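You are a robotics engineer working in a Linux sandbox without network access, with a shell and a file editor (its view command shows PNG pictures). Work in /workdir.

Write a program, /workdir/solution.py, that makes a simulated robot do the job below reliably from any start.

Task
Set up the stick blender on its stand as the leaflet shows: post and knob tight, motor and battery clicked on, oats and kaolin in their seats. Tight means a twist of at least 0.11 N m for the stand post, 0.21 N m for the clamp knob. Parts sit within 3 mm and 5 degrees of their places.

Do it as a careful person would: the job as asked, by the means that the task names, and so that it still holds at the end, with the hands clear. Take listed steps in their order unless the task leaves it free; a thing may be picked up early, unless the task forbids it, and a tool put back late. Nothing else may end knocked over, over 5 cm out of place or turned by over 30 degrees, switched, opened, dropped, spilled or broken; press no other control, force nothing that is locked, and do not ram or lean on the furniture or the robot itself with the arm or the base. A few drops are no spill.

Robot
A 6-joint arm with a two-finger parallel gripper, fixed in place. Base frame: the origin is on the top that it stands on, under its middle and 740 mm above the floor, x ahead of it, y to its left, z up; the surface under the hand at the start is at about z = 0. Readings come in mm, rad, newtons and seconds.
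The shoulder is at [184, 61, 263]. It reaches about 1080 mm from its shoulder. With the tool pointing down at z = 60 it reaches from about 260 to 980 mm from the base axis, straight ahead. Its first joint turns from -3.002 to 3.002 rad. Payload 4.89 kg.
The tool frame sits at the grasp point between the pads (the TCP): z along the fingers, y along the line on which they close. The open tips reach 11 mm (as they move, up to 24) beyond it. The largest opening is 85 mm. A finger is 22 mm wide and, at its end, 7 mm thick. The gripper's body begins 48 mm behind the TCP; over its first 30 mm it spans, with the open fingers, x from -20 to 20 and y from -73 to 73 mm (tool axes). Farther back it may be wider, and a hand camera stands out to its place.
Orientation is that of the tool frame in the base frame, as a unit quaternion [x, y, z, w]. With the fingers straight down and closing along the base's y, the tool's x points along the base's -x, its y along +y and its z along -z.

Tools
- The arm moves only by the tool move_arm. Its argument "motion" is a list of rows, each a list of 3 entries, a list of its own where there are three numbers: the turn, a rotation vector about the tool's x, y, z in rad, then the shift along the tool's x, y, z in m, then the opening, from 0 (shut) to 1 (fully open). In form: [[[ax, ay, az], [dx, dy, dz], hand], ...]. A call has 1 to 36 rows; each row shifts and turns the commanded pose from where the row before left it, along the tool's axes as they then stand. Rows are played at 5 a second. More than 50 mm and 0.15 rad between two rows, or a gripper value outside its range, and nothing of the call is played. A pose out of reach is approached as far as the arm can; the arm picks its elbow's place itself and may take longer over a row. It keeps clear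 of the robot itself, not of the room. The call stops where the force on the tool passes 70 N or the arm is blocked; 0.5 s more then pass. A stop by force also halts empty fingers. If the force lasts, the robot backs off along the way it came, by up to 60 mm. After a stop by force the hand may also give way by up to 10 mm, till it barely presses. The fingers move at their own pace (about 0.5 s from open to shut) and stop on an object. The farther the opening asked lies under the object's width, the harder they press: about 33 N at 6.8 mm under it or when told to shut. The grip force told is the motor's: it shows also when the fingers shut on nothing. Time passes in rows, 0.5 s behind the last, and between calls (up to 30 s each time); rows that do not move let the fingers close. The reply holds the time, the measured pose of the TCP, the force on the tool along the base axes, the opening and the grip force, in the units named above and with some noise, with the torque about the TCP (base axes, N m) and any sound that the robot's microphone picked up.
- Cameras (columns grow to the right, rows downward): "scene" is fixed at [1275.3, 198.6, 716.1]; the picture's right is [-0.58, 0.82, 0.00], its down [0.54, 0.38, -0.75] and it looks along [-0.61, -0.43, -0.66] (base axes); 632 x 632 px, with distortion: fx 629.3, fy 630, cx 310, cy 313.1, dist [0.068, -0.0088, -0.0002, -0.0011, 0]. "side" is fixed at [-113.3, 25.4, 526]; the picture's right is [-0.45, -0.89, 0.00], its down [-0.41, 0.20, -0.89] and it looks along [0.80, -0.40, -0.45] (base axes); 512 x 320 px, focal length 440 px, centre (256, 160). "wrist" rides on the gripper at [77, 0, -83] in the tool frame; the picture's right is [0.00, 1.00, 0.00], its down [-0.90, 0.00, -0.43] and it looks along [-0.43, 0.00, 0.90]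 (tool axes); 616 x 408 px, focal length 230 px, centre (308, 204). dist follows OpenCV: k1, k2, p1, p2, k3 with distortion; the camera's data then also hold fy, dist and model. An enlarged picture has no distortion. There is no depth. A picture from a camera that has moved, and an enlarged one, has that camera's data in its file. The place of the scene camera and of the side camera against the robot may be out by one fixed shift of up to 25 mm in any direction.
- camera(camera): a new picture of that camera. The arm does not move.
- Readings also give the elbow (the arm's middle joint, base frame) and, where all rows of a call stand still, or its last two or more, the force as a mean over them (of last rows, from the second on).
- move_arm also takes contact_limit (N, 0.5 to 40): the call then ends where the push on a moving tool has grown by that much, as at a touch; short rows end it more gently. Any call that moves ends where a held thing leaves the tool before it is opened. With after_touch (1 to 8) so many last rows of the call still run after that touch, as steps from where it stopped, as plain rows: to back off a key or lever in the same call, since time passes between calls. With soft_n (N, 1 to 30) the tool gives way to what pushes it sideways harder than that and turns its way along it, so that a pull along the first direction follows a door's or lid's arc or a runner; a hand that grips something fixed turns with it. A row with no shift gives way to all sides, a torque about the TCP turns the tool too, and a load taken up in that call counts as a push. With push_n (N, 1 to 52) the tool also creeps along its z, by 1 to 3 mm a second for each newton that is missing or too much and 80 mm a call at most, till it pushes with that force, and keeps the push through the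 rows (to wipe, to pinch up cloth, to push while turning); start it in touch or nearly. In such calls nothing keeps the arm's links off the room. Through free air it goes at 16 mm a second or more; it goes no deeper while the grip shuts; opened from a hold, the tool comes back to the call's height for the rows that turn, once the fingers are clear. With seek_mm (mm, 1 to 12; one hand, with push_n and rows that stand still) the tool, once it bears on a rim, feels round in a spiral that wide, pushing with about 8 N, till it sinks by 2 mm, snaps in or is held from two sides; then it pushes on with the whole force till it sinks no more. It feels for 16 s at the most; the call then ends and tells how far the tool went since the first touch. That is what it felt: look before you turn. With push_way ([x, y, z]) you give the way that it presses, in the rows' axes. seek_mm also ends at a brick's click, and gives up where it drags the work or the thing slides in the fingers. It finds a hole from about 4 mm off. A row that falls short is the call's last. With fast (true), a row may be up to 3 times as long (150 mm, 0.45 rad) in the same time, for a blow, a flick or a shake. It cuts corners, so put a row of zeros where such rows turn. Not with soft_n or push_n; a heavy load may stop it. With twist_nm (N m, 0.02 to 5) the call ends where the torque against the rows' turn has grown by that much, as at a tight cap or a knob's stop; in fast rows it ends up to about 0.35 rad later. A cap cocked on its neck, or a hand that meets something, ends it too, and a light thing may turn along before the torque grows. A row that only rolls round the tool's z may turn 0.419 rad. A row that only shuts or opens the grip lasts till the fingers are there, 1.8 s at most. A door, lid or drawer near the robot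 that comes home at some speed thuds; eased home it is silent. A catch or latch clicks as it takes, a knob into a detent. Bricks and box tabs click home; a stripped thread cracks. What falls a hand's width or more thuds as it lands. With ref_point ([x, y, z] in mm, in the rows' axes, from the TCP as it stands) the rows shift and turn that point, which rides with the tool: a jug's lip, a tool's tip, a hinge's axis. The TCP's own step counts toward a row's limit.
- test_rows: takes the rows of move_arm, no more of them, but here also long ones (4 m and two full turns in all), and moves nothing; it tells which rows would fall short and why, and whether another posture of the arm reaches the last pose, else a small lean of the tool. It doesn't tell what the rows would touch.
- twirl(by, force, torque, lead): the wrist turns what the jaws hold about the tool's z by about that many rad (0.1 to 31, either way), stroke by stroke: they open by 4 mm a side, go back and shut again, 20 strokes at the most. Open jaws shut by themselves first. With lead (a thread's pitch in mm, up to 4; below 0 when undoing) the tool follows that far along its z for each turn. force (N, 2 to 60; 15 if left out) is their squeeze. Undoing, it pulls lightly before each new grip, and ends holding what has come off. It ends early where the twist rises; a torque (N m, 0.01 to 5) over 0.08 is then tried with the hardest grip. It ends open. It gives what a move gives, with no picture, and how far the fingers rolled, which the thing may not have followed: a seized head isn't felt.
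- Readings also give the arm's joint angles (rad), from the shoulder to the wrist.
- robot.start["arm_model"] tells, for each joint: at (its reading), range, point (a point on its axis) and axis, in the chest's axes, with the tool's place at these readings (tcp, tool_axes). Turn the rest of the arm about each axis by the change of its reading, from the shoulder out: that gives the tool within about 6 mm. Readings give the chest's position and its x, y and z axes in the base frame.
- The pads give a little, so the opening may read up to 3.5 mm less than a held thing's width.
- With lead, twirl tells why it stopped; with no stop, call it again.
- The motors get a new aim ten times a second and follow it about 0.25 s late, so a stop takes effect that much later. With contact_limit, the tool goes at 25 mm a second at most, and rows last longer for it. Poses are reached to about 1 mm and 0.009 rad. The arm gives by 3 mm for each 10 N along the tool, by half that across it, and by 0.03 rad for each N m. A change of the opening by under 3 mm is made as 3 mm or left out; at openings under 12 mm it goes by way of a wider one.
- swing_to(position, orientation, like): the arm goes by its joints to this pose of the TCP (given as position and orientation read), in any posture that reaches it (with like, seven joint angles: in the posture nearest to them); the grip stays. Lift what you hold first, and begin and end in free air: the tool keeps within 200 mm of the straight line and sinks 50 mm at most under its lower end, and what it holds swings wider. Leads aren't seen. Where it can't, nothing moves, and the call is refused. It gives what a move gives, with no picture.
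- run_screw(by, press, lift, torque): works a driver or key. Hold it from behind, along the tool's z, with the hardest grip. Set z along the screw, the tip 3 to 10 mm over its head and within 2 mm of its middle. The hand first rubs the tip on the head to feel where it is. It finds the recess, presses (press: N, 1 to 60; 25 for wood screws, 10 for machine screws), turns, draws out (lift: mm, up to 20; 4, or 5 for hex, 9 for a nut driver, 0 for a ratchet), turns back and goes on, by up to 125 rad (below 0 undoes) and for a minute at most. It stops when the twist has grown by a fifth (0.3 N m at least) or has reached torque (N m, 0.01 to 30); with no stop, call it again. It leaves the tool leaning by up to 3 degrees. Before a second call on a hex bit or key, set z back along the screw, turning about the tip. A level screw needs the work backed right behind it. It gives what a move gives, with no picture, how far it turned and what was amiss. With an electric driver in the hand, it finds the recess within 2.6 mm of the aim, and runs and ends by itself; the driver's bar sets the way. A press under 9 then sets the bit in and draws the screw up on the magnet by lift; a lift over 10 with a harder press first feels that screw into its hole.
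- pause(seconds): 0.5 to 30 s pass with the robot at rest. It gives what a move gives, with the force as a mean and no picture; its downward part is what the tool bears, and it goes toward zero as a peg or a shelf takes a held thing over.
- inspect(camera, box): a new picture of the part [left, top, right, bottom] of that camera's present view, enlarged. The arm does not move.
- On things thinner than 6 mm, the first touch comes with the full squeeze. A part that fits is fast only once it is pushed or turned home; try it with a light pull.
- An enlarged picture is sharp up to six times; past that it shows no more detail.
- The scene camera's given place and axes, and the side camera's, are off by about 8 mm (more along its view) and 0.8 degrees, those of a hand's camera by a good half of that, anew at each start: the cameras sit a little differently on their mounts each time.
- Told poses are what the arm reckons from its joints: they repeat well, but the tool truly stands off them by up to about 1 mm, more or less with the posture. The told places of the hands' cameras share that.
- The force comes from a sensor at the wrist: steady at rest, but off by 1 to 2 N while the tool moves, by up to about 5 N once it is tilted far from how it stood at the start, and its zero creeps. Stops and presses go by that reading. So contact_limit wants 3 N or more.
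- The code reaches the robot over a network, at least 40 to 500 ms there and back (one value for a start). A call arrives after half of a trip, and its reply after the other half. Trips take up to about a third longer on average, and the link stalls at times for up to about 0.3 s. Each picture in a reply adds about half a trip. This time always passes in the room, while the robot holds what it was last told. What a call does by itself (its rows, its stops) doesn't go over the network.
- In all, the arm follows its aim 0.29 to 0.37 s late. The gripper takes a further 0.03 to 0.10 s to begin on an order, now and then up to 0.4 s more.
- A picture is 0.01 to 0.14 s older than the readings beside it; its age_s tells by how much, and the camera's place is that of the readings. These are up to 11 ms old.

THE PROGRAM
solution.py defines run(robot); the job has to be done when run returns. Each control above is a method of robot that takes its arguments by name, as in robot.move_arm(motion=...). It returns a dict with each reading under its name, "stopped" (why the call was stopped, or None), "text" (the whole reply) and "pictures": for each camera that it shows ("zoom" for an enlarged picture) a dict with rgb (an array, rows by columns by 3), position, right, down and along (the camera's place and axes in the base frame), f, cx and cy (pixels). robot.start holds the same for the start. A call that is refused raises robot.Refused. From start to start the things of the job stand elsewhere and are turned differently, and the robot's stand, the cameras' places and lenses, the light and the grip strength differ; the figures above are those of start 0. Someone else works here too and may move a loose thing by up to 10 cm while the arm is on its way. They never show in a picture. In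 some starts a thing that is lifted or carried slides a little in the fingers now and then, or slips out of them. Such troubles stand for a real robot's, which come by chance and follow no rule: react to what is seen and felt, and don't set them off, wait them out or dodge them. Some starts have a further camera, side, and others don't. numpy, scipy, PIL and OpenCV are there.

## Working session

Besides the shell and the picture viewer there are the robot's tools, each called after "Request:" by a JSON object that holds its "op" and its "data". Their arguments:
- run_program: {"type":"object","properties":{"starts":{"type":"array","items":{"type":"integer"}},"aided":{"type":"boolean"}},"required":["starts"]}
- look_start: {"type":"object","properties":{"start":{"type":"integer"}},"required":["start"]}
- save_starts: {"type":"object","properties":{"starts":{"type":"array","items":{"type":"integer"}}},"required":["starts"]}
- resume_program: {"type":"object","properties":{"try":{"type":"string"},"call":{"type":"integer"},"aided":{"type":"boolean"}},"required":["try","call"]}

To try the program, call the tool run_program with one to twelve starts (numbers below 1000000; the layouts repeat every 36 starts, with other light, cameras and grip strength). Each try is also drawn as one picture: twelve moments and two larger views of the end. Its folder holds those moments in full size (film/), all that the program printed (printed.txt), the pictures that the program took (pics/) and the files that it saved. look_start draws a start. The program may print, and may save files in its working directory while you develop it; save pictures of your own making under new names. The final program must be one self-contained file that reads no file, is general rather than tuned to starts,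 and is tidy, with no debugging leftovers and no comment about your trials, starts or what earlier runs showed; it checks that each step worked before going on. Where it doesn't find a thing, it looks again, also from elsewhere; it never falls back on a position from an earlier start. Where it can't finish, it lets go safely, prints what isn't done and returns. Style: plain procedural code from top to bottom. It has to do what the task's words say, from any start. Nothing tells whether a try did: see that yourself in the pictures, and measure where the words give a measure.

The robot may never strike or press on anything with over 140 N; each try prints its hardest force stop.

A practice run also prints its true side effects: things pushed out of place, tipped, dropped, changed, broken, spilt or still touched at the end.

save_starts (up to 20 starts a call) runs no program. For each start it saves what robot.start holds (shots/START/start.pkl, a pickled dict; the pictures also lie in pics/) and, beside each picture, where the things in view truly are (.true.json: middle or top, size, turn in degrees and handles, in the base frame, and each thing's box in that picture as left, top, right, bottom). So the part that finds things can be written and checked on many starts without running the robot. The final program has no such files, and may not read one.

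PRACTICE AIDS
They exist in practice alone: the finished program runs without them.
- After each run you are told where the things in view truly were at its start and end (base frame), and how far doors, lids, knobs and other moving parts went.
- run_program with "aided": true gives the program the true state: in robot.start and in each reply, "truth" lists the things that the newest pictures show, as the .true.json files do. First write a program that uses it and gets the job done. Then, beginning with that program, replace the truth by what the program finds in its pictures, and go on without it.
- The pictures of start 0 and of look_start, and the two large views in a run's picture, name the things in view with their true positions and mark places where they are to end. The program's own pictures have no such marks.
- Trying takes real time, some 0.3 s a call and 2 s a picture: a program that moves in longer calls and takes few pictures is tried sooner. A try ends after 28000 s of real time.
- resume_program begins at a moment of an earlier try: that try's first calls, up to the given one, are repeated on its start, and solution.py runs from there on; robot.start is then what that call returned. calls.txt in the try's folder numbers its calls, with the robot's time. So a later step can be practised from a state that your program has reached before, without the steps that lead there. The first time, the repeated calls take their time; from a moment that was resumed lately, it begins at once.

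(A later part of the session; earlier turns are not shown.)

```bash
cd /workdir && cat src/h_hand.py
```

```text
# ---------------------------------------------------------------- taking and leaving a part

def in_hand():
    """Measures how the part sits in the fingers, in which it may have slid and turned; True if it is there."""
    name, held = state["held"]
    if not holding():
        return False
    down = unit(state["tool"][2, :3] * (-1, 0, -1))
    view = look(np.vstack([corners_of(name, state["tool"] @ pose(slide * down) @ held) for slide in (0, 20)]), 14)
    tool, pivot = view["tool"], view["tool"] @ pose(turn=(0, np.arctan2(held[0, 2], held[2, 2]), 0))
    steps, loose = np.linspace(-1, 1, 7), 0.03 * (name in ("jug", "holder"))
    best, share = fit(name, tool @ held, [view], pivot, (0.5, loose * 15, 0.5, loose / 3, 0, loose / 3), blur=1.0)
    merit = share + (-0.08 if name == "jug" else 0.02)
    # A small round part that is seen along its axis does not show how it leans.
    sight = unit(view["at"] - carry(best, [HEIGHTS[name] / 2 * UP])[0])
    leans = name not in SMALL or abs(sight @ best[:3, 2]) < 0.86
    for slide, leeway in ((0, 6), (10, 6), (20, 6), (30, 6), (-10, 6), (0, 18), (20, 18)):
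        search = grid(leeway * steps, [0], leeway * steps, [0], leeway / 50 * steps if leans else [0], [0])
        if name == "jug":
            search = grid(leeway * steps[::2] / 1.5, [0], leeway * steps[::2] / 1.5, [0], leeway / 60 * steps, 0.18 * steps)
        if slide == 0 and leeway < 10 or share < (0.55 if leeway > 10 or name == "jug" else 0.67):
            T, found = fit(name, tool @ pose(slide * down) @ held, [view], pivot,
                           (leeway / 2, 0.5 + 30 * loose, leeway / 2, 0.003 + loose, leans * leeway / 120, 3 * loose), search, leeway / 3)
            change = inverse(tool @ held) @ T
            doubt = 0.003 * np.linalg.norm(carry(change, [(0, 0, HEIGHTS[name] / 2)]) - HEIGHTS[name] / 2 * UP) + 0.3 * lean(change)
            if found - doubt > merit:
                best, share, merit = T, found, found - doubt
    if name == "motor" and upright(best) and held[0, 0] > 0.6:
        angle = buttons_in(view, best)
        best = best @ spin(angle) if angle is not None and abs(angle) < 0.3 else best
    if share > 0.35:
        state["held"] = name, inverse(tool) @ best
    return share > 0.35


def check_hold():
    if not in_hand():
        raise Trouble(f"the {state['held'][0]} slipped in the fingers")


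def buttons_in(view, T):
    """The angle round the motor at T at which a picture shows its buttons, greener than their band; or None."""
    outward = np.exp(1j * np.radians(np.arange(360)))
    eye = carry(inverse(T), [view["at"]])[0]
    front = outward[np.cos(np.angle(outward) - np.arctan2(eye[1], eye[0])) > 0.2 + BUTTON_RADIUS / np.hypot(*eye[:2])]
    spots = BUTTON_RADIUS * np.c_[front.real, front.imag, 0 * front.real] + np.add.outer(BUTTON_HEIGHTS, (-2, 0, 2)).reshape(-1, 1, 1) * UP
    redness = sample(plain_tones(view), pixels(view, carry(T, spots)), np.nan)[..., 1]
    if np.isfinite(redness).sum() < 100:
        return None
    green = np.median(redness, 0) < np.nanpercentile(redness, 70) - 0.28
    return np.angle(front[green].sum()) if green.sum() > 6 else None


def find_buttons():
    """Looks round the standing motor till its buttons show, and turns its frame toward them."""
    T, views, toward = state["poses"]["motor"], [], None
    for _ in range(9):
        go_to_see("motor", T, 260, views if toward is None else (), toward, steep=0.5)
        views.append(look(corners_of("motor", T), 25))
        T, share = on_table("motor", T, views[-1:], 6)
        if share < 0.3:
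            search_for("motor")
            raise Trouble("the motor is not where it was")
        seen_before, angle = toward is not None, buttons_in(views[-1], T)
        toward = None if angle is None else (T @ spin(angle))[:3, 0]
        if angle is not None and (seen_before or toward @ unit((views[-1]["at"] - T[:3, 3]) * (1, 1, 0)) > 0.85):
            state["poses"]["motor"] = T @ spin(angle)
            return
    raise Trouble("the motor's buttons are not to be seen")


def still_there(name, leeway):
    """Measures a loose part again; True if it is within leeway mm of where it was."""
    before = state["poses"][name]
    T, share = on_table(name, before, [look(corners_of(name, before), 13 + leeway)], leeway)
    if share > (0.28 if name == "jug" else 0.4):
        state["poses"][name] = T
    return state["poses"][name] is T


def approach(name, grip):
    """Takes the open hand right before the grip, with the part in view all along; False if the part has moved."""
    before = cost_at((state["poses"][name] @ grip)[None], name, LIFT, room(without=(name,)))[0]
    set_opening(open_for(name))
    travel(state["poses"][name] @ grip @ pose((0, 0, -BACK_OFF)), rest=3)
    if still_there(name, 12):
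        tool = state["poses"][name] @ grip
        if not np.isfinite(cost_at(tool[None], name, LIFT, room(without=(name,)), 0.0 if np.isfinite(before) else -12.0)[0]):
            return False
        move(tool @ pose((0, 0, -BACK_OFF)))
        if move(tool @ pose((0, 0, -NEAR)), 5.0, rest=2, contact_limit=4) and still_there(name, 3):
            return True
        move(tool @ pose((0, 0, -BACK_OFF)), 15.0)
    search_for(name)
    return False


def caught(name, T):
    """Whether the part at the pose T stands on its thread or coupling, as after a fall from just above it."""
    off = inverse(seat_of(name)) @ T
    return name in (*THREADS, *CLICKED) and np.hypot(*off[:2, 3]) < 3.5 and -4 < off[2, 3] < 11 and lean(off) < 0.1


def lift(name):
    """Lifts the held part off the table; a mere jolt on the way does not count as a hindrance."""
    start, load = state["aim"], np.array(state["reply"]["force"])
    for _ in range(3):
        if move(raised(start, LIFT), 5.0, rest=2, contact_limit=9):
            return
        if np.linalg.norm(state["reply"]["force"] - load) > 6:
            break
    move(start, 3.0, contact_limit=15)
    let_go(name)
    raise Trouble(f"the {name} does not come up")


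def grasp(name, grip, hold):
    """Goes in to the grip, shuts the fingers on the part so that they have this hold, and lifts it unless it is caught."""
    tool = state["poses"][name] @ grip
    settle(tool @ pose((0, 0, -NEAR)))
    if not move(state["aim"] @ pose((0, 0, NEAR)), 4.0, rest=2, contact_limit=4):
        move(tool @ pose((0, 0, -BACK_OFF)), 15.0)
        raise Trouble(f"the hand met something on its way to the {name}")
    if hold is grip:
        set_opening(WIDTHS[name] + 8)
    width = set_opening(max(WIDTHS[name] - 12, 0), rest=2)
    if not WIDTHS[name] - (2 if name == "jug" else 5) < width < WIDTHS[name] + 6:
        let_go(name)
        search_for(name)
        raise Trouble(f"the fingers missed the {name}")
    off = inverse(state["tool"]) @ tool
    state["held"] = name, pose(off[:3, 3] * (1, 0, 1), turn_of(off) * (0, 1, 0)) @ inverse(hold)
    del state["poses"][name]
    if not caught(name, held_pose()):
        lift(name)
    check_hold()


def held_pose():
    return state["tool"] @ state["held"][1]


def let_go(name):
    """Opens the fingers and draws them back, leaning the hand where the arm is at full stretch."""
    if state["held"]:
        state["poses"][name] = held_pose()
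        state["held"] = None
    state["aim"] = state["tool"]
    set_opening(open_for(name), rest=2)
    back = state["aim"] @ pose((0, 0, -BACK_OFF))
    hinge = pose(back[:3, 3]) @ spin(bearing_of(back[:3, 3]))
    goals = hinge @ pose(turn=np.arange(0, 0.3, 0.04)[:, None] * (0, -1, 0)) @ inverse(hinge) @ back
    move(goals[(joints_for(goals)[0][:, 2] > 0.2).argmax()], 15.0, rest=2)
    open_wide()


def hover(place, rise):
    """Takes the held part over the place, if need be only rise mm high but else with room to slide; False if there is no way."""
    goals = raised(place @ inverse(state["held"][1]), rise + np.array([30, 15, 0]))
    roomy = clearance(goals, loaded_balls(state["reply"]["grip_width"]), room(without=("unknown",))) > 3
    roomy &= joints_for(goals)[0][:, 2] > 0.2
    return any(travel(goal, rest=3, insist=False) for goal in [*goals[:2][roomy[:2]][:1], goals[2]])


def height_over(place):
    return held_pose()[2, 3] - place[2, 3]


def lower(place, rise, free=6.0, expected=0.0):
    """Takes the held part down till it touches, which should be about expected mm over its place."""
    tool = place @ inverse(state["held"][1])
    move(raised(tool, max(rise, state["tool"][2, 3] - tool[2, 3])))
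    if move(raised(tool, free), 4.0, contact_limit=4):
        settle(raised(tool, free), state["held"][1][:3, 3])
        left = free if free < 20 else 6
        if free < 20 or move(raised(state["aim"], left - free), 2.0, contact_limit=4):
            move(raised(state["aim"], -9 - left), 1.0, contact_limit=4)
    if abs(height_over(place) - expected) > 2.5:
        in_hand()
    if height_over(place) < -5:
        move(raised(tool, rise), 5.0)
        raise Trouble(f"the {state['held'][0]} finds nothing to stand on")


def set_down(preferred=None):
    """Leaves the held part on the table, at the preferred place if there is a way to it."""
    name, held = state["held"]
    choice = [] if preferred is None else [preferred]
    for rest in rests_for(name, held_pose()):
        places, dislike = free_places(name, held_pose(), rest)
        cost = cost_at(places @ inverse(held), name, LIFT, room(without=("unknown",))) + dislike
        choice += list(places[np.argsort(cost)[:min(np.isfinite(cost).sum(), 8)]])
    for place in choice:
        if hover(place, LIFT):
            check_hold()
            lower(place, LIFT)
            if height_over(place) > 4:
                state["clutter"].append((place[:3, 3] * (1, 1, 0), UP, 30.0, height_over(place)))
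                move(raised(state["aim"], LIFT), 10.0)
                raise Trouble(f"the {name} met something on its way to the table")
            let_go(name)
            state["poses"][name] = place
            return
    put_down_anyhow()
    search_for(name)


def put_down_anyhow():
    """Lowers what the hand holds, as it hangs, onto a free spot till it touches, and lets go."""
    name, things = state["held"][0], room(without=("unknown",))
    balls = part_balls(name, held_pose())
    under = np.r_[balls[:, :2].mean(0), (balls[:, 2] - balls[:, 3]).min()]
    places, dislike = free_places(name, held_pose(), np.eye(4))
    tools = places @ pose(-under) @ state["tool"]
    cost = cost_at(raised(tools, 10), name, 60, things) + dislike
    for tool in tools[np.argsort(cost)[:min(np.isfinite(cost).sum(), 12)]]:
        if travel(raised(tool, 70), insist=False):
            break
    way = straight(state["tool"], raised(state["tool"], -state["tool"][2, 3]), 3.0)
    free = np.cumprod(clearance(way, hand_balls(WIDTHS[name]), things) > -2).sum()
    follow(way[:max(free, 1)], contact_limit=4)
    let_go(name)


def draw_in(name):
    """The last resort for a part that no usual grip takes: a jug at the end of the arm's reach is fetched nearer."""
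    plan = name == "jug" and plan_far_jug()
    if not plan:
        raise Trouble(f"there is no way to take the {name}")
    grip, hold, place = plan
    if approach(name, grip):
        grasp(name, grip, hold)
        set_down(place)


def take(name, due=True):
    """Takes the part with a grip that suits its seat; sets it, or what is in the way, down elsewhere first if need be.

    A part that is not yet due is only set down in easy reach.
    """
    for _ in range(9):
        if due and name == "motor" and upright(state["poses"][name]):
            find_buttons()
        plan = plan_take(name, due)
        if plan is None:
            draw_in(name)
            continue
        part, grip, halt = plan
        if approach(part, grip):
            grasp(part, grip, grip)
            if halt is not None:
                set_down(halt)
            if halt is None or part == name and not due:
                return
    raise Trouble(f"the {name} could not be taken")
```

```bash
cd /workdir && cat src/c_move.py src/g_plan.py
```

```text
# ---------------------------------------------------------------- moving the arm

class Trouble(Exception):
    """A step did not go as planned."""


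class Stuck(Exception):
    """The job can't go on."""


def take_in(reply):
    """Notes the readings of a reply."""
    state["reply"] = reply
    state["tool"] = pose(reply["position"], Rotation.from_quat(reply["orientation"]).as_rotvec())
    return reply


def straight(start, end, step=45.0, angle=0.14):
    """Tool poses along the straight way from start to end, a row apart."""
    turn, shift = turn_of(inverse(start) @ end), end[:3, 3] - start[:3, 3]
    count = max(1, int(np.ceil(max(np.linalg.norm(shift) / step, np.linalg.norm(turn) / angle) - 1e-6)))
    share = np.arange(1, count + 1)[:, None] / count
    return pose(share * shift) @ start @ pose(turn=share * turn)


def swung(start, end):
    """Tool poses along the way on which all joints turn evenly, a row apart."""
    first, last = joints_for(np.array([start, end]))[0]
    fine = tool_at(first + np.linspace(0, 1, 241)[:, None] * (last - first))
    steps = inverse(fine[:-1]) @ fine[1:]
    length = np.r_[0, np.cumsum(np.maximum(np.linalg.norm(steps[:, :3, 3], axis=1) / 44,
                                           np.linalg.norm(turn_of(steps), axis=1) / 0.135))]
    share = np.interp(np.linspace(0, length[-1], max(1, int(np.ceil(length[-1]))) + 1)[1:], length, np.linspace(0, 1, 241))
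    return tool_at(first + share[:, None] * (last - first))


def rows_for(way):
    steps = inverse(np.concatenate([[state["aim"]], way[:-1]])) @ way
    opening = float(np.clip(state["opening"] / FULL_OPENING, 0, 1))
    return [[turn.tolist(), (step[:3, 3] / 1000).tolist(), opening] for turn, step in zip(turn_of(steps), steps)]


def holding():
    """Whether the fingers still stand as wide as the part that they were shut on."""
    name = state["held"][0]
    return state["reply"]["grip_width"] > WIDTHS[name] - (2 if name == "jug" else 5)


def follow(way, rest=0, **options):
    """Plays the tool poses and then rests for some rows; True if the whole way was gone."""
    way = np.concatenate([way] + [way[-1:]] * rest)
    for first in range(0, len(way), 36):
        piece = way[first:first + 36]
        reply = take_in(state["robot"].move_arm(motion=rows_for(piece), **options))
        cut_short = bool(reply["stopped"]) or "out of reach" in reply["text"]
        state["aim"] = state["tool"] if cut_short or "push_n" in options else piece[-1]
        if state["held"] and ("left the tool" in reply["text"] or not holding()):
            raise Trouble(f"the {state['held'][0]} has left the fingers")
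        if cut_short:
            return False
    return True


def move(target, step=45.0, rest=0, **options):
    return follow(straight(state["aim"], target, step), rest, **options)


def settle(target, point=(0, 0, 0)):
    """Goes to the target and makes up for what a point that rides with the tool stays off its place."""
    move(target, rest=2)
    for _ in range(3):
        off = (carry(target, [point]) - carry(state["tool"], [point]))[0]
        if np.linalg.norm(off) < 0.35:
            return
        if np.linalg.norm(off) > 5:
            raise Trouble("the arm does not get to its aim")
        move(pose(off) @ state["aim"], rest=2)


def set_opening(width, rest=0):
    state["opening"] = width
    follow(np.array([state["aim"]]), rest)
    return state["reply"]["grip_width"]


def open_wide():
    """Takes the empty fingers out of the camera's sight, if there is room for it."""
    if not state["held"] and state["opening"] < FULL_OPENING:
        if clearance(state["tool"][None], tool_balls(FULL_OPENING), room(without=("unknown",)))[0] > 8:
            set_opening(FULL_OPENING, rest=1)


def aloft(T, height, radius):
    """The pose T lifted to this height and drawn in to where the arm holds it with ease."""
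    T = raised(T, max(height - T[2, 3], 0))
    outward = unit((T[:3, 3] - SHOULDER) * (1, 1, 0))
    away = (T[:3, 3] - SHOULDER) @ outward
    shifts = min(away, radius) - away + np.array(sorted(np.arange(-300, 301, 15), key=abs))
    options = pose(shifts[:, None] * outward) @ T
    q, usable = joints_for(options)
    usable &= (q[:, 2] > 0.3) & (q[:, 2] < 2.55)
    return options[usable.argmax()] if usable.any() else T


def joined(stops, vias, later):
    """The way along straight lines through the stops, by the joints through the vias, and straight through the later stops."""
    middle = stops[-1:] + vias + later[:1]
    return np.concatenate([straight(a, b) for a, b in zip(stops, stops[1:])] + [swung(a, b) for a, b in zip(middle, middle[1:])]
                          + [straight(a, b) for a, b in zip(later, later[1:])])


def plain_ways(start, goal, height):
    """Ways that go up to about this height, across and down, the shortest first."""
    ways = [swung(start, goal)]
    for more, radius in ((20, 2000), (90, 2000), (170, 2000), (260, 2000), (40, 700), (150, 620), (270, 560)):
        for leave, arrive in itertools.product((0, 90), repeat=2):
            first, last = start @ pose((0, 0, -leave)), goal @ pose((0, 0, -arrive))
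            stops = [start] + [first] * bool(leave) + [aloft(first, height + more, radius)]
            later = [aloft(last, height + more, radius)] + [last] * bool(arrive) + [goal]
            if joints_for(np.array(stops[1:] + later))[1].all():
                ways.append(joined(stops, [], later))
    return sorted(ways, key=len)


def climb(T, height, balls, things):
    """Stops by which the hand gets as near as it can to this height: back along the tool and aside, then up, maybe on a slant."""
    here, exits = clearance(T[None], balls, things)[0], [(0.0, [T])]
    sides = grid((0, -1, 1), (0, -1, 1), [0])
    options = [(0, 0, sides[0])] + [(step, slant, side) for step, slant in ((0, 0.35), (30, 0), (30, 0.35)) for side in sides[1:]]
    for back, (step, slant, side) in itertools.product((0, 45, 90), options):
        first = pose(step * side) @ T @ pose((0, 0, -back))
        rises = np.linspace(0, max(height - first[2, 3], 1), 20)
        way = np.concatenate([pose(np.linspace(0, 1, 6)[:, None] * (first - T)[:3, 3]) @ T,
                              pose(rises[:, None] * (UP + slant * side)) @ first])
        gaps = clearance(way, balls, things)
        count = np.cumprod((gaps > min(here - 2, 6)) & (joints_for(way)[0][:, 2] > 0.15)).sum()
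        if count > 6:
            trouble = 0.1 * back + (20 * slant + 0.2 * step) * np.linalg.norm(side)
            exits.append((way[count - 1, 2, 3] + 2 * np.minimum(gaps[:count], 40).mean() - trouble, [T, first, way[count - 1]]))
    return max(exits, key=lambda choice: choice[0])[1]


def detours(start, goal, height, balls, things):
    """Ways through a posture high over the table, the shortest first."""
    stops, later = climb(start, height, balls, things), climb(goal, height, balls, things)[::-1]
    first, last = joints_for(np.array([stops[-1], later[0]]))[0]
    chance = np.random.default_rng(0)
    q = first + chance.uniform(0, 1, (600, 6)) * (last - first) + chance.normal(0, 0.4, (600, 6))
    vias = tool_at(q)
    keep = (clearance(vias, balls, things) > 40) & (vias[:, 2, 3] > height) & (np.abs(joints_for(vias)[0] - q).max(1) < 1e-3)
    length = np.linalg.norm(q - first, axis=1) + np.linalg.norm(q - last, axis=1)
    yield joined(stops, [], later)
    for via in vias[keep][np.argsort(length[keep])[:40]]:
        yield joined(stops, [via], later)


def route(start, goal, balls, things):
    """A way through free air from start to goal, over the top of all that may have been moved; or None."""
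    ends = clearance(np.array([start, goal]), balls, things)
    height = TALLEST + max((T[2, 3] - carry(T, balls[:, :3])[:, 2] + balls[:, 3]).max() for T in (start, goal))
    best, best_margin = None, -1e9
    for ways, enough in ((plain_ways(start, goal, height), 0), (detours(start, goal, height + 20, balls, things), -15)):
        for way in ways if best_margin < -15 else ():
            whole = np.concatenate([[start], way])
            if np.abs(np.diff(joints_for(whole)[0], axis=0)).max() > 0.6:
                continue
            dense = np.stack([(2 * whole[:-1] + whole[1:]) / 3, (whole[:-1] + 2 * whole[1:]) / 3, whole[1:]], 1).reshape(-1, 4, 4)
            dense[:, :3, :3] = Rotation.from_matrix(dense[:, :3, :3]).as_matrix()
            gaps = clearance(dense, balls, things)
            gone, left = (np.linalg.norm(dense[:, :3, 3] - T[:3, 3], axis=1) for T in (start, goal))
            least = np.minimum(np.minimum(ends[0] + 0.1 * np.maximum(gone, 90), ends[1] + 0.1 * np.maximum(left, 90)) - 11, 6)
            wanted = np.minimum(np.minimum(ends[0] - 2 + 0.3 * gone, ends[1] - 2 + 0.3 * left), 42)
            between = np.min([np.linalg.norm(dense[:, :2, 3] - T[:2, 3], axis=1) for T in (start, goal)], 0) > 60
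            low = (carry(dense[between], balls[:, :3])[..., 2] - balls[:, 3] < TALLEST).any()
            margin = min((gaps - wanted).min(), 0) - 6 * low
            if (gaps >= np.maximum(least, -200)).all() and margin > best_margin:
                best, best_margin = way, margin
            if best_margin >= enough:
                break
    return best


def travel(goal, rest=2, insist=True):
    """Takes the hand, and what it holds, through free air to the goal; False if there is no way."""
    state["aim"] = state["tool"]
    way = route(state["tool"], goal, loaded_balls(state["reply"]["grip_width"]), room(without=("unknown",)))
    if way is None and insist:
        raise Trouble("there is no free way for the arm")
    if way is not None and not follow(way, rest):
        raise Trouble("the arm was stopped on its way")
    return way is not None


# ---------------------------------------------------------------- choosing a grip

def gaps_to_jug(grips):
    """The least gap between the open fingers, on their way in to each grip, and the jug's rim and handle."""
    handle = np.vstack([stroke(start, end, 3.0)[0] for start, end in zip(HANDLE, HANDLE[1:])])
    fingers = finger_balls(open_for("jug"), tip_reach(open_for("jug")))
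    way = carry(grips[:, None] @ pose(-np.arange(0, 50, 3)[:, None] * UP), fingers[:, :3])
    rim = jug_rim()
    rim = np.vstack([stroke(start, end, 1.5)[0] for start, end in zip(rim, np.roll(rim, 1, 0))])
    return (np.minimum(KDTree(rim).query(way)[0] - 2, KDTree(handle).query(way)[0] - 6) - fingers[:, 3]).min((1, 2))


def palm_is_free(name, grips):
    """At which of the grips the hand behind the fingers keeps off the part."""
    palm = hand_balls(WIDTHS[name])
    return (distance(carry(grips, palm[:, :3]), ([], cylinders_of(name, np.eye(4)))) - palm[:, 3]).min(1) > 1


def wall_grips(angle, tilt, flip, depth, back, slant=0.0):
    """Tool poses that pinch the jug's wall at this depth, tilted along it and slanting across it."""
    wall = spin(angle - np.pi / 2) @ pose((0, JUG_WALL, JUG_HEIGHT), (-(JUG_WALL - JUG_FOOT) / JUG_HEIGHT, 0, 0))
    hand = pose(turn=np.multiply.outer(slant, (-1, 0, 0))) @ pose(turn=tilt[:, None] * (0, 1, 0)) @ DOWN
    return wall @ pose((0, 0, -depth)) @ hand @ pose((0, 0, -back)) @ spin(flip)


def grips_for(name, for_seat):
    """Tool poses in the part's frame that hold it, and how unwelcome each is."""
    if name == "jug":
        angle, tilt, flip = grid(np.radians([-95, -80, -65, -50, -35, 35, 50, 65, 80, 95]),
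                                 np.radians([-50, -45, *range(-40, 41, 10), 45, 50]), (0, np.pi)).T
        grips = wall_grips(angle, tilt, flip, 12, 6)
        gaps = gaps_to_jug(grips)
        return grips[gaps > 2], (12 * np.abs(tilt) + 2 * np.abs(np.abs(angle) - 1.2) + np.maximum(8 - gaps, 0))[gaps > 2]
    if name == "holder":
        tilt, back, flip, aside = grid(np.radians(np.arange(-40, 41, 10)), (19, 21, 23.5, 26), (0, np.pi), (-5, 0, 8)).T
        grips = pose((0, 46, HOLDER_HEIGHT / 2) + aside[:, None] * (0, 1, 0), (0, 0, np.pi / 2)) @ pose(turn=tilt[:, None] * (0, 1, 0))
        return grips @ DOWN @ spin(flip) @ pose(-back[:, None] * UP), 12 * np.abs(tilt) + 0.8 * back + 0.5 * np.abs(aside)
    height, back = GRIP_HEIGHTS[name]
    angles = np.radians(np.arange(0, 360, 15))
    if for_seat:
        if name == "motor":
            angles = np.radians([-30, -15, 0, 15, 30, 150, 165, 180, 195, 210])
        angle, tilt, back, aside = grid(angles, np.radians(np.arange(-40, 41, 5)), (back, back + 3, back + 6), [0]).T
        cost = (40 if name in THREADS else 12) * np.abs(tilt) + 0.8 * back + 8 * (name == "motor") * (np.cos(angle) > 0)
    else:
        height = MIDDLES[name]
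        angle, tilt, back, aside = grid(angles, np.radians(np.arange(-135, 136, 15)), np.arange(0, 19, 3), ASIDE.get(name, [0])).T
        cost = 2 * np.abs(tilt) + 0.5 * back + 0.2 * np.abs(aside)
    grips = raised(spin(angle), height + aside) @ pose(turn=tilt[:, None] * (0, 1, 0)) @ DOWN @ pose(-back[:, None] * UP)
    free = palm_is_free(name, grips)
    return grips[free], cost[free]


def open_for(name):
    return WIDTHS[name] + (24 if name == "jug" else 15)


def cost_at(tools, name, rise, things, spare=0.0):
    """How unwelcome it is to take or leave the part at these tool poses; infinite where it can't be done with spare mm to spare."""
    balls = tool_balls(open_for(name), WIDTHS[name])
    cost = np.zeros(len(tools))
    for back, height, least in ((0, 0, -1.0), (BACK_OFF, 0, 2.0), (0, rise, 2.0), (BACK_OFF / 3, 0, 0.0),
                                (2 * BACK_OFF / 3, 0, 1.0), (0, rise / 2, 0.0)):
        left = np.isfinite(cost)
        there = raised(tools[left] @ pose((0, 0, -back)), height)
        gaps = clearance(there, balls, things, wide_floor=True)
        q = joints_for(there)[0]
        play = np.minimum(q - JOINT_LOW, JOINT_HIGH - q)
        strain = np.maximum((0.1, 0.1, 0.4, 0.2, 0.3, 0.55) - play, 0) @ (12, 12, 12, 8, 8, 4) + 0.05 * np.abs(q[:, 5])
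        doable = (gaps > least + spare) & (play > max(spare, 0) * np.array([0.004, 0.01, 0.05, 0.02, 0.02, 0.02])).all(1)
        cost[left] += np.where(doable, 0.2 * np.maximum(20 - gaps, 0) + 0.6 * np.maximum(6 - gaps, 0) + 2 * np.maximum(-gaps, 0) + strain, np.inf)
    return cost


def widest_spare(tools, name, rise, things, more=0.0):
    """The widest of the gaps that one of these tool poses leaves; just under the narrowest if none leaves that."""
    batches = np.array_split(tools, len(tools) // 400 + 1)
    return next((spare for spare in SPARES for batch in batches if np.isfinite(cost_at(batch, name, rise, things, spare + more)).any()),
                SPARES[-1] - 0.1)


def spare_at_seat(name):
    return widest_spare(seat_of(name) @ grips_for(name, True)[0], name, STEPS[name][2], room(without=(name, "unknown")), 1.0)


def shut_in_by(name):
    """The later parts that would be harder to take once this part is on the stand."""
    loose = [part for part in STEPS if part not in state["done"]]
    boxes, cylinders = room(without=loose)
    then, parts = (boxes, cylinders + cylinders_of(name, seat_of(name))), []
    for part in loose[1:]:
        grips, cost = grips_for(part, False)
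        tools = state["poses"][part] @ grips[np.argsort(cost)]
        if widest_spare(tools, part, LIFT, then, 6.0) < widest_spare(tools, part, LIFT, (boxes, cylinders), 6.0):
            parts.append(part)
    return parts


def plan_carry(name, places, dislike, for_seat, spare=SPARES[0], without=()):
    """The best grip that takes the part and leaves it at one of the places, and that place; or None."""
    T, things = state["poses"][name], room(without=(name, *without))
    if for_seat and name == "motor" and not upright(T):
        return None
    grips, cost = grips_for(name, for_seat)
    tools = T @ grips
    cost = cost + 10 * np.abs(tools[:, 2, 1]) * (name != "jug") + 4 * np.arccos(np.clip(-tools[:, 2, 2], -1, 1)) ** 2
    cost = cost + cost_at(tools, name, LIFT, things, spare)
    order = np.argsort(cost)[:np.isfinite(cost).sum()]
    rise, spare_there = (STEPS[name][2], spare_at_seat(name)) if for_seat and len(order) else (LIFT, SPARES[0])
    best, plan = np.inf, None
    for first in range(0, len(order), 16):
        batch = order[first:first + 16]
        if cost[batch[0]] >= best - 2:
            break
        tools = (places[:, None] @ grips[batch]).reshape(-1, 4, 4)
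        total = cost_at(tools, name, rise, things, spare_there) + 4 * np.arccos(np.clip(-tools[:, 2, 2], -1, 1)) ** 2
        total = total.reshape(len(places), -1) + dislike[:, None] + cost[batch]
        place, grip = np.unravel_index(total.argmin(), total.shape)
        if total[place, grip] < best:
            best, plan = total[place, grip], (grips[batch[grip]], places[place])
    return plan


def rests_for(name, T):
    """The ways in which the part, which is at T, may be left on the table: standing, or else still on its side."""
    return [np.eye(4)] + [lying(name) @ spin(np.arctan2(-T[2, 1], -T[2, 0])) for _ in range(name in SIDE_COLOURS and not upright(T))]


def free_places(name, T, rest):
    """Poses for the part, which is at T, to rest on the bare table in easy reach, and how unwelcome each is."""
    spots = np.c_[grid(np.arange(-900, 901, 20), np.arange(-900, 901, 20)), np.zeros(91 * 91)]
    away = np.linalg.norm(spots[:, :2] - SHOULDER[:2], axis=1)
    inside = inside_table(spots)
    keep = (away > 420) & (away < 800) & (inside > 80) & (np.linalg.norm(spots - state["poses"]["base"][:3, 3], axis=1) < 600)
    spots, away, inside = spots[keep], away[keep], inside[keep]
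    things = room(without=(name, "unknown"))
    gaps = np.minimum(distance(spots + 15 * UP, things), distance(spots + 120 * UP, things) - 30)
    girth = max(np.hypot(x, y) + radius for x, y, radius, *_ in HULLS[name])
    score = np.minimum(gaps - girth, 90) - 0.15 * np.abs(away - 620) + 0.3 * np.minimum(inside, 190) - 1000 * (gaps < girth + 15)
    score -= 0.08 * np.linalg.norm(spots[:, :2] - T[:2, 3], axis=1)
    score -= 100 * np.any([carry(inverse(leaflet), spots)[:, 1] > -50 for leaflet in state["leaflets"]], 0)
    chosen = []
    while len(chosen) < 6 and score.max(initial=-1000) > -500:
        chosen.append(spots[score.argmax()])
        score[np.linalg.norm(spots - chosen[-1], axis=1) < 80] = -1000
    rank, angle = grid(range(len(chosen)), np.radians(np.arange(0, 360, 30))).reshape(-1, 2).T
    places, balls = pose(np.reshape(chosen, (-1, 3))[rank.astype(int)]) @ spin(angle), part_balls(name, rest)
    points = carry(places, balls[:, :3])
    gaps = (np.minimum(distance(points, things), inside_table(points)) - balls[:, 3]).min(1)
    return places[gaps > 12] @ rest, (0.7 * rank + 0.2 * np.maximum(40 - gaps, 0))[gaps > 12]


def plan_seat(name, spare):
    places = places_for(name)
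    return plan_carry(name, places, np.zeros(len(places)), True, spare)


def leads_on(name, T):
    """Whether the part could be taken from the pose T to its seat, or else be stood up."""
    kept, state["poses"][name] = state["poses"][name], T
    plan = plan_seat(name, SPARES[0]) if upright(T) else plan_carry(name, *free_places(name, T, np.eye(4)), False)
    state["poses"][name] = kept
    return plan is not None


def plan_halt(name, spare, due=False, without=()):
    """A grip and a free place on the table for the part; if it is due, a place from which it gets on."""
    T = state["poses"][name]
    for rest in rests_for(name, T):
        places, dislike = free_places(name, T, rest)
        for _ in range(10 if len(places) else 0):
            plan = plan_carry(name, places, dislike, False, spare, without)
            if plan is None:
                break
            if not due or leads_on(name, plan[1]):
                return plan
            off = np.abs(places - plan[1])
            dislike = dislike + 30 * (off[:, :3, :3].max((1, 2)) < 0.3) + 3 * (off[:, :2, 3].max(1) < 1)
    return None


def plan_far_jug():
    """For a jug that no square grip reaches: a grip aslant on its near wall, the hold that it swings up into, a place close by."""
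    T, things = state["poses"]["jug"], room(without=("jug",))
    angle, tilt, slant, flip = np.radians(grid(np.r_[-125:-34:15, 35:126:15], range(-30, 31, 10), range(10, 36, 5), (0, 180))).T
    grips, holds = (wall_grips(angle, tilt, flip, 14, 10, across) for across in (slant, 0))
    dislike = np.where(palm_is_free("jug", grips) & (gaps_to_jug(grips) > 2), 120 * slant + 12 * np.abs(tilt), np.inf)
    shifts = grid(range(-140, 141, 20), range(-140, 141, 20), [0])
    places, balls = pose(shifts) @ T, part_balls("jug", np.eye(4))
    points = carry(places, balls[:, :3])
    roomy = (np.minimum(distance(points, things), inside_table(points)) - balls[:, 3]).min(1) > 10
    for spare in SPARES if upright(T) and roomy.any() else ():
        cost = dislike + cost_at(T @ grips, "jug", LIFT, things, spare)
        for best in np.argsort(cost)[:np.isfinite(cost).sum()]:
            there = cost_at(places[roomy] @ holds[best], "jug", LIFT, things, spare) + 0.2 * np.linalg.norm(shifts[roomy], axis=1)
            if np.isfinite(there).any() and overlap("jug", T @ grips[best] @ inverse(holds[best])) < -spare:
                return grips[best], holds[best], places[roomy][there.argmin()]
    return None


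def plan_take(name, due):
    """Which part to take to get this one, its grip, and where to set it down if it can't go straight on; or None."""
    balls = part_balls(name, state["poses"][name])[:, :3]
    gaps = {other: distance(balls, ([], cylinders_of(other, T))).min() - 300 * (upright(T) and HULLS[other][-1][4] > 100)
            for other, T in state["poses"].items() if other not in (name, "base", *state["done"])}
    neighbours = sorted((other for other in gaps if gaps[other] < 130), key=gaps.get)
    for spare in SPARES:
        plan = due and plan_seat(name, spare)
        if plan:
            return name, plan[0], None
        plan = plan_halt(name, spare, due)
        if plan:
            return name, *plan
        for other, without in [(other, [other]) for other in neighbours] + [(other, neighbours) for other in neighbours]:
            plan = plan_halt(name, spare, without=without) and plan_halt(other, spare)
            if plan:
                return other, *plan
    return None
```

```bash
cd /workdir && cat src/b_room.py; cat dev/z_dev.py; cat dev/ev.sh dev/lg.sh dev/fin.py
```

```text
# ---------------------------------------------------------------- the arm's geometry

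def arm_points(q):
    """Elbow, first wrist joint, sideways direction and outward direction of the wrist for joint angles q."""
    swing, shoulder, elbow, wrist = (q[..., k, None] for k in range(4))
    ahead = np.cos(swing) * (1, 0, 0) + np.sin(swing) * (0, 1, 0)
    at_elbow = SHOULDER + UPPER_ARM * (ahead * np.sin(shoulder) + UP * np.cos(shoulder))
    at_wrist = at_elbow + FOREARM * (ahead * np.sin(shoulder + elbow) + UP * np.cos(shoulder + elbow))
    pitch = wrist - shoulder - elbow
    return at_elbow, at_wrist, np.cross(UP, ahead), ahead * np.cos(pitch) + UP * np.sin(pitch)


def tool_at(q):
    _, at_wrist, side, out = arm_points(q)
    z = np.cross(side, out) * np.sin(q[..., 4, None]) + side * np.cos(q[..., 4, None])
    x = np.cross(out, z) * np.sin(q[..., 5, None]) - out * np.cos(q[..., 5, None])
    T = pose(at_wrist + WRIST_SIDE * side + WRIST_OUT * out + TOOL_LENGTH * z)
    T[..., :3, :3] = np.stack([x, np.cross(z, x), z], -1)
    return T


def joints_for(T):
    """Joint angles for tool poses, elbow up, and whether they lie in the usable range."""
    x, z = T[..., :3, 0], T[..., :3, 2]
    centre = T[..., :3, 3] - TOOL_LENGTH * z - SHOULDER
    away = np.maximum(np.hypot(centre[..., 0], centre[..., 1]), WRIST_SIDE)
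    swing = np.arctan2(centre[..., 1], centre[..., 0]) - np.arcsin(WRIST_SIDE / away)
    ahead = np.stack([np.cos(swing), np.sin(swing), 0 * swing], -1)
    side = np.cross(UP, ahead)
    out = unit(np.cross(z, side))
    wrist = centre - WRIST_OUT * out
    far, high = (wrist * ahead).sum(-1), wrist[..., 2]
    bend = np.clip((far ** 2 + high ** 2 - UPPER_ARM ** 2 - FOREARM ** 2) / (2 * UPPER_ARM * FOREARM), -1, 1)
    elbow = np.arccos(bend)
    shoulder = np.arctan2(far, high) - np.arctan2(FOREARM * np.sin(elbow), UPPER_ARM + FOREARM * bend)
    q = np.stack([swing, shoulder, elbow, np.arctan2(out[..., 2], (out * ahead).sum(-1)) + shoulder + elbow,
                  np.arccos(np.clip((z * side).sum(-1), -1, 1)),
                  np.arctan2((x * np.cross(out, z)).sum(-1), -(x * out).sum(-1))], -1)
    return q, ((q > JOINT_LOW) & (q < JOINT_HIGH)).all(-1)


def tip_reach(width):
    """How far the finger tips stand beyond the TCP at this opening."""
    return np.sqrt(57.15 ** 2 - (width / 2 - 5.2) ** 2) - 32.8


def finger_balls(width, tip):
    """Balls (x, y, z, radius) that fill the two fingers in the tool frame."""
    half = width / 2
    rows = [(7.5, half + 3.5, tip - 3.5, 4), (0, half + 3.5, tip - 3.5, 4), (6.5, half + 4.5, tip - 12, 5.5),
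            (5.5, half + 7, tip - 22, 7), (5, half + 9, tip - 34, 9.5), (4, half + 13, tip - 47, 13)]
    return np.unique([(a * x, b * y, z, r) for x, y, z, r in rows for a in (-1, 1) for b in (-1, 1)], axis=0)


def hand_balls(width):
    """Balls that fill the gripper behind its fingers, with the camera."""
    half = width / 2
    rows = [(0, 0.7 * half + 24, -50, 20), (0, 0.25 * half + 42, -76, 22), (0, 16, -68, 20), (0, 0, -68, 20),
            (0, 0, -105, 42), (0, 0, -140, 44), (0, 0, -180, 45), (80, 0, -90, 25), (54, 0, -108, 14), (-43, 0, -108, 18)]
    return np.unique([(x, b * y, z, r) for x, y, z, r in rows for b in (-1, 1)], axis=0)


def tool_balls(width, shut_to=None):
    """The whole gripper at this opening; with shut_to, its tips as far out as they get while they close."""
    return np.vstack([finger_balls(width, tip_reach(width if shut_to is None else shut_to)), hand_balls(width)])


def part_balls(name, T):
    """Balls that fill a part at the pose T."""
    balls = []
    for x, y, radius, bottom, top in HULLS[name]:
        size = min(radius, (top - bottom) / 2, 18.0)
        count = 1 if radius - size < 3 else int(np.clip(4 * radius / size, 6, 14))
        ring = (radius - size if count > 1 else 0) * np.exp(2j * np.pi * np.arange(count) / count)
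        for z in np.linspace(bottom + size, top - size, int(np.ceil((top - bottom - 2 * size) / (1.5 * size))) + 1):
            balls += [(x + k.real, y + k.imag, z, size if count > 1 else min(radius, size + 2)) for k in ring]
    balls = np.array(balls)
    return np.c_[carry(T, balls[:, :3]), balls[:, 3]]


def loaded_balls(width):
    """The gripper with what it holds."""
    return np.vstack([tool_balls(width)] + [part_balls(*held) for held in [state["held"]] if held])


# ---------------------------------------------------------------- free room

def box(T, size):
    """A box of this size round the origin of T."""
    return inverse(T), np.asarray(size, float) / 2


def cylinders_of(name, T):
    return [(carry(T, [(x, y, (bottom + top) / 2)])[0], T[:3, 2], radius, (top - bottom) / 2)
            for x, y, radius, bottom, top in HULLS[name]]


def room(without=()):
    """The boxes and cylinders of all that stands about; while a part's place is unknown, it may stand anywhere."""
    boxes = [box(pose((30, -25, 60)), (300, 400, 90)), box(pose((-85, -160, 500)), (50, 50, 1000))] + state["fixtures"]
    if state["unknown"] and "unknown" not in without:
        boxes.append(box(pose(), (4000, 4000, 2 * TALLEST)))
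    cylinders = list(state["clutter"])
    for name, T in state["poses"].items():
        if name == "base" and name not in without:
            boxes.append(box(T @ pose((0, 0, RING_TOP / 2)), (2 * PLATE_HALF[0], 2 * PLATE_HALF[1], RING_TOP)))
        elif name not in without:
            cylinders += cylinders_of(name, T)
    return boxes, cylinders


def distance(points, things):
    """From each point to the nearest of these things; below zero inside one."""
    flat = points.reshape(-1, 3).astype(np.float32)
    nearest = np.full(len(flat), 1e4, np.float32)
    boxes, cylinders = things
    for T, half in boxes:
        out = np.abs(flat @ np.float32(T[:3, :3].T) + np.float32(T[:3, 3])) - np.float32(half)
        deepest = np.maximum(np.maximum(out[:, 0], out[:, 1]), out[:, 2])
        out = np.maximum(out, 0)
        nearest = np.minimum(nearest, np.sqrt(np.einsum("ij,ij->i", out, out)) + np.minimum(deepest, 0))
    for middle, axis, radius, half in cylinders:
        off = flat - np.float32(middle)
        along = off @ np.float32(axis)
        side = np.sqrt(np.maximum(np.einsum("ij,ij->i", off, off) - along ** 2, 0)) - np.float32(radius)
        end = np.abs(along) - np.float32(half)
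        nearest = np.minimum(nearest, np.hypot(np.maximum(side, 0), np.maximum(end, 0)) + np.minimum(np.maximum(side, end), 0))
    return nearest.reshape(points.shape[:-1])


def near(things, points, reach):
    """Those of the things that may come within reach of the points."""
    low, high = points.reshape(-1, 3).min(0) - reach, points.reshape(-1, 3).max(0) + reach
    return things[0], [piece for piece in things[1]
                       if np.linalg.norm(piece[0] - np.clip(piece[0], low, high)) < np.hypot(piece[2], piece[3])]


def clearance(tools, balls, things, wide_floor=False):
    """The least gap that hand, load and arm leave at each tool pose; -1000 where the arm can't take it.

    With wide_floor, the finger tips' gap to the table, whose height is well known, counts tenfold.
    """
    q, usable = joints_for(tools)
    gaps = np.full(usable.shape, -1000.0)
    if not usable.any():
        return gaps
    tools, (elbow, wrist, side, out) = tools[usable], arm_points(q[usable])
    hand = carry(tools, balls[:, :3])
    centre = wrist + WRIST_SIDE * side + WRIST_OUT * out
    joints = [centre + far * tools[:, :3, 2] for far in (-20, 20)] + [centre - far * out for far in (40, 80, 120)]
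    joints += [wrist + far * side for far in (-15, 30, 75)]
    forearm = [wrist - 10 * side] + [wrist + 7 * side + share * (elbow - wrist) for share in np.linspace(0, 1, 11)]
    arm, radii = np.stack(joints + forearm, 1), np.repeat((WRIST_RADIUS, FOREARM_RADIUS), (len(joints), len(forearm)))
    floor = hand[..., 2] - balls[:, 3]
    if wide_floor:
        floor = np.where(balls[:, 3] < 8, 10 * (floor - 1), floor - 3)
    least = np.minimum(distance(hand, near(things, hand, 90)) - balls[:, 3], floor)
    least = np.minimum(least.min(1), (np.minimum(distance(arm, near(things, arm, 120)), arm[..., 2] - 8) - radii).min(1))
    for start, end, radius in ((wrist, elbow, 52), (SHOULDER + 138 * side, elbow + 138 * side, 72),
                               (0 * side + SHOULDER, 0 * side + SHOULDER - 160 * UP, 80)):
        off, link = hand - start[:, None], (end - start)[:, None]
        share = np.clip((off * link).sum(-1, keepdims=True) / (link * link).sum(-1, keepdims=True), 0, 1)
        least = np.minimum(least, (np.linalg.norm(off - share * link, axis=-1) - balls[:, 3]).min(1) - radius + 10)
    gaps[usable] = least
    return gaps


# ---------------------------------------------------------------- DEV ONLY
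import time, pickle, traceback
np.set_printoptions(precision=2, suppress=True, linewidth=170)
SH={'stand post':'post','blender motor':'motor','stand blender shaft':'shaft','splash lid':'lid','holder arm':'holder','oats dose jar':'oats','kaolin dose jar':'kaolin','clamp knob':'knob','battery pack':'battery','blending jug':'jug','blender stand base':'base'}
LOG=[]
def log(*a):
    s=' '.join(('%.2f'%x if isinstance(x,float) else str(x)) for x in a)
    with open('log.txt','a') as f: f.write('%6.1f %s\n'%(state['reply']['time_s'] if 'reply' in state else 0,s))
def tpose(t):
    n=SH[t['name']]; T=pose((*t['centre'][:2],0),(0,0,np.radians(t['yaw'])))
    if n=='post' and t['tilt']>45: return T@spin(-np.pi/2*(t['centre'][2]>15))@lying('post')@pose((0,0,-4))
    if n=='motor' and t['tilt']>45: return T@pose((0,0,23),(0,np.pi/2,0))@pose((0,0,-58))@spin(np.pi)
    if n=='holder': return T@pose((0,-37.25,0))
    if n=='jug': return T@pose((4.5,0,0))
    return T
def rep(tag):
    r=state['reply']
    extra=[l for l in r['text'].split('\n') if not l.startswith(('time_s','position','orientation','force:','torque','grip_w','gripper_f','joint a','elbow','chest','joints allow'))]
    mf=[l[12:] for l in extra if l.startswith('mean force')]; extra=[l[:110] for l in extra if not l.startswith(('mean force','stopped'))]
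    log(tag,np.array(r['position']),'F',mf[0] if mf else r['force'],'T',r['torque'],'w',r['grip_width'],(r['stopped'] or '')[:75],' | '.join(extra))
def draw(name,v,T,U,who):
    im=v['rgb'][:,:,::-1].copy()
    for P,c in((T,(0,0,255)),(U,(0,255,0))):
        for u in pixels(v,carry(P,visible_lines(name,P,v)[0])): cv2.circle(im,(int(u[0]*8),int(u[1]*8)),6,c,-1,cv2.LINE_AA,3)
    state['nfit']=state.get('nfit',0)+1
    cv2.imwrite('f%03d_%s_%s.jpg'%(state['nfit'],name,who),im)
def dev_wrap():
    g=globals()
    import sys
    ti=g['take_in']
    def take_in_(reply):
        r=ti(reply); fr=sys._getframe(1); names=[]
        while fr and len(names)<4:
            if fr.f_code.co_name not in('follow','run','take_in_'): names.append(fr.f_code.co_name)
            fr=fr.f_back
        rep('<'.join(names[:2])); return r
    g['take_in']=take_in_
    ft=g['fit']
    def fit_(name,T,views,*a,**k):
        t=time.process_time(); U,share=ft(name,T,views,*a,**k)
        who=sys._getframe(1).f_code.co_name; state['fits']=state.get('fits',[])[-40:]+[(U,share)]
        if who!='base_edges' and not state.get('quiet'):
            log('  fit',who,name,'share',float(share),'at',U[:3,3],'moved',U[:3,3]-T[:3,3],'turn',np.degrees(turn_of(U@inverse(T))))
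            if name!='leaflet': draw(name,views[0],T,U,who)
        return U,share
    g['fit']=fit_
    cf=g['confirm']
    def confirm_(name,T):
        state['quiet']=True; sure,U=cf(name,T); state['quiet']=False
        log('  confirm',name,'up' if upright(T) else 'lying','sure',float(sure),'at',carry(U,[(0,0,MIDDLES.get(name,0))])[0],'yaw %.0f'%np.degrees(heading(U)),'from',carry(T,[(0,0,MIDDLES.get(name,0))])[0],'share/col',state.get('lastshare'),state.get('lastcol'))
        draw(name,state['lastview'],T,U,'confirm'); return sure,U
    g['confirm']=confirm_
    cs=g['colour_score']
    def colour_score_(name,T,view):
        c=cs(name,T,view); state['lastcol']='%.2f'%c; state['lastview']=view; state['lastshare']='%.2f'%max([sh for U,sh in state['fits'][-40:] if U is T]+[0]); return c
    g['colour_score']=colour_score_
    pc=g['plan_carry']
    def plan_carry_(name,*a,**k):
        t=time.process_time(); p=pc(name,*a,**k)
        if p is None: log('  plan',name,None,time.process_time()-t)
        else:
            A=state['poses'][name]@p[0]; B=p[1]@p[0]
            log('  plan',name,'pick',A[:3,3],A[:3,2],'place',B[:3,3],B[:3,2],time.process_time()-t)
        return p
    g['plan_carry']=plan_carry_
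class Spy:
    def __init__(s,r): s.r=r; s.start=r.start; s.Refused=r.Refused; s.T={}; s.L={}; s.note(r.start)
    def note(s,reply):
        for t in reply.get('truth') or []:
            n=SH.get(t['name'],t['name']); v=np.array([*t['centre'],t.get('yaw',0),t.get('tilt',0)],float); o=s.T.get(n)
            held=state.get('held') and state['held'][0]==n
            if o is not None and not held and (np.abs(v[:3]-s.L[n][:3]).max()>=3 or abs(v[4]-s.L[n][4])>=3 or n in('holder','motor','jug') and v[4]<20 and abs((v[3]-s.L[n][3]+180)%360-180)>=2): log('TRUTH',n,s.L[n],'->',v); s.L[n]=v
            if o is None or held: s.L[n]=v
            s.T[n]=v
        state['truth']=s.T
        return reply
    def __getattr__(s,k):
        f=getattr(s.r,k)
        return lambda *a,**kw: s.note(f(*a,**kw))
_run=run
def run(robot):
    dev_wrap(); g=globals()
    for fn in ('lower','sits','follow_base','stand_stays','at_seat','push_home','put_down_anyhow','inspect_step','search_for','find_buttons','recover','set_down','press','do_step','tighten'):
        def w(f,fn):
            def h(*a,**k):
                if fn in('search_for','recover','set_down','do_step','push_home','put_down_anyhow'): log('##',fn,*[x for x in a if isinstance(x,str)])
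                if fn=='follow_base': B0=state['poses']['base']
                r=f(*a,**k)
                if fn=='lower': log('HIGH',state['held'][0],float(height_over(a[0])))
                if fn=='at_seat' or fn=='stand_stays' and not r: log('##',fn,a[0],r)
                if fn=='press': log('PRESSED',a,k,held_pose()[:3,3],r)
                if fn=='sits': off=inverse(seat_of(a[0]))@state['poses'][a[0]]; log('SITS',a[0],r,off[:3,3],np.degrees(turn_of(off)),'pose',state['poses'][a[0]][:3,3],'truth',state.get('truth',{}).get(a[0]))
                if fn=='tighten': log('TIGHT',a[0],r,'truth',state.get('truth',{}).get('post'),state.get('truth',{}).get('holder'))
                if fn=='inspect_step' and a[0]=='knob': log('AFTERKNOB',[(n,(inverse(seat_of(n))@state['poses'][n])[:2,3]) for n in('holder','shaft')])
                if fn=='follow_base' and B0 is not state['poses']['base']: log('BASE moved',state['poses']['base'][:3,3],np.degrees(heading(state['poses']['base'])))
                if fn=='find_buttons': log('BUTTONS',float(np.degrees(heading(state['poses']['motor']))),state.get('truth',{}).get('motor'))
                return r
            return h
        g[fn]=w(g[fn],fn)
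    lk=g['look']; VS=[]
    def look_(*a,**k):
        import sys
        v=lk(*a,**k); w={k:x for k,x in v.items() if k not in('lab','rgb')}
        w.update(jpg=cv2.imencode('.jpg',v['rgb'],[1,96,cv2.IMWRITE_JPEG_SAMPLING_FACTOR,cv2.IMWRITE_JPEG_SAMPLING_FACTOR_444])[1].tobytes(),t=state['reply']['time_s'],who=sys._getframe(1).f_code.co_name,poses=dict(state['poses']),truth=dict(state.get('truth',{})))
        with open('views.pkl','ab') as f: pickle.dump(w,f)
        return v
    g['look']=look_
    st=g['settle']
    def settle_(T,*a):
        st(T,*a); e=inverse(T)@state['tool']; a=inverse(T)@state['aim']; log('SETTLE left',e[:3,3],turn_of(e)*1000,'aim',a[:3,3],turn_of(a)*1000)
    g['settle']=settle_
    import builtins
    def print_(*a): log('PRINT',*a); builtins.print(*a)
    g['print']=print_
    try: _run(Spy(robot))
    except Exception: log(traceback.format_exc()); builtins.print(traceback.format_exc()[-600:])
    log('cpu',time.process_time()); dev_save()
def dev_begin(robot):
    dev_wrap()
    state.update(robot=robot,poses={},fixtures=[],leaflets=[],clutter=[],held=None,unknown=True,seat=np.zeros(6),told_shift=np.zeros(3),opening=85.)
    take_in(robot.start); state['aim']=state['tool']
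def dev_save(name='state.pkl'):
    pickle.dump({k:v for k,v in state.items() if k not in('robot','reply','lastview','fits')},open(name,'wb'))
#!/bin/bash
# ev.sh rundir [pattern]
grep -E "${2:-##|TIGHT|AFTERK|HIGH|PRESSED|SITS|BASE|BUTTONS|PRINT|TRUTH|cpu|stopped in.*(limit|left|blocked)}" /workdir/runs/$1/log.txt | sed -E 's/ +/ /g; s/\[ /[/g; s/ \]/]/g' | cut -c1-${3:-190}
#!/bin/bash
# lg.sh RUN t0 t1 [width] [exclude]
awk -v a=$2 -v b=$3 '$1+0>=a && $1+0<=b' /workdir/runs/$1/log.txt | grep -vE "${5:-SETTLE|plan .* None}" | sed -E 's/ +/ /g; s/\[ /[/g; s/ \]/]/g; s/ T \[[^]]*\]//; s/the commanded pose is now//' | cut -c1-${4:-170}
# fin.py RUN... : end offsets from the dev log's last truth
exec(open('/workdir/dev/rv.py').read())
import sys
for run in sys.argv[1:]:
    st=pickle.load(open(f'/workdir/runs/{run}/state.pkl','rb')); tr=st['truth']; b=tr['base']; B=pose((*b[:2],0),(0,0,np.radians(b[3]))); out=[]
    for n in st['done']:
        t=tr[n]; want={'jug':(-57.6-4.5,-25),'holder':(-57.6,-25+37.25)}.get(n,STEPS[n][0]); o=carry(inverse(B),[t[:3]])[0][:2]-want
        out.append('%s %.1f,%.1f'%(n[:3],*o)+(' y%d'%((t[3]-b[3]+180)%360-180) if n in('jug','holder','motor') else '')+(' t%d'%t[4] if t[4] else ''))
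    print(run,' | '.join(out))
```

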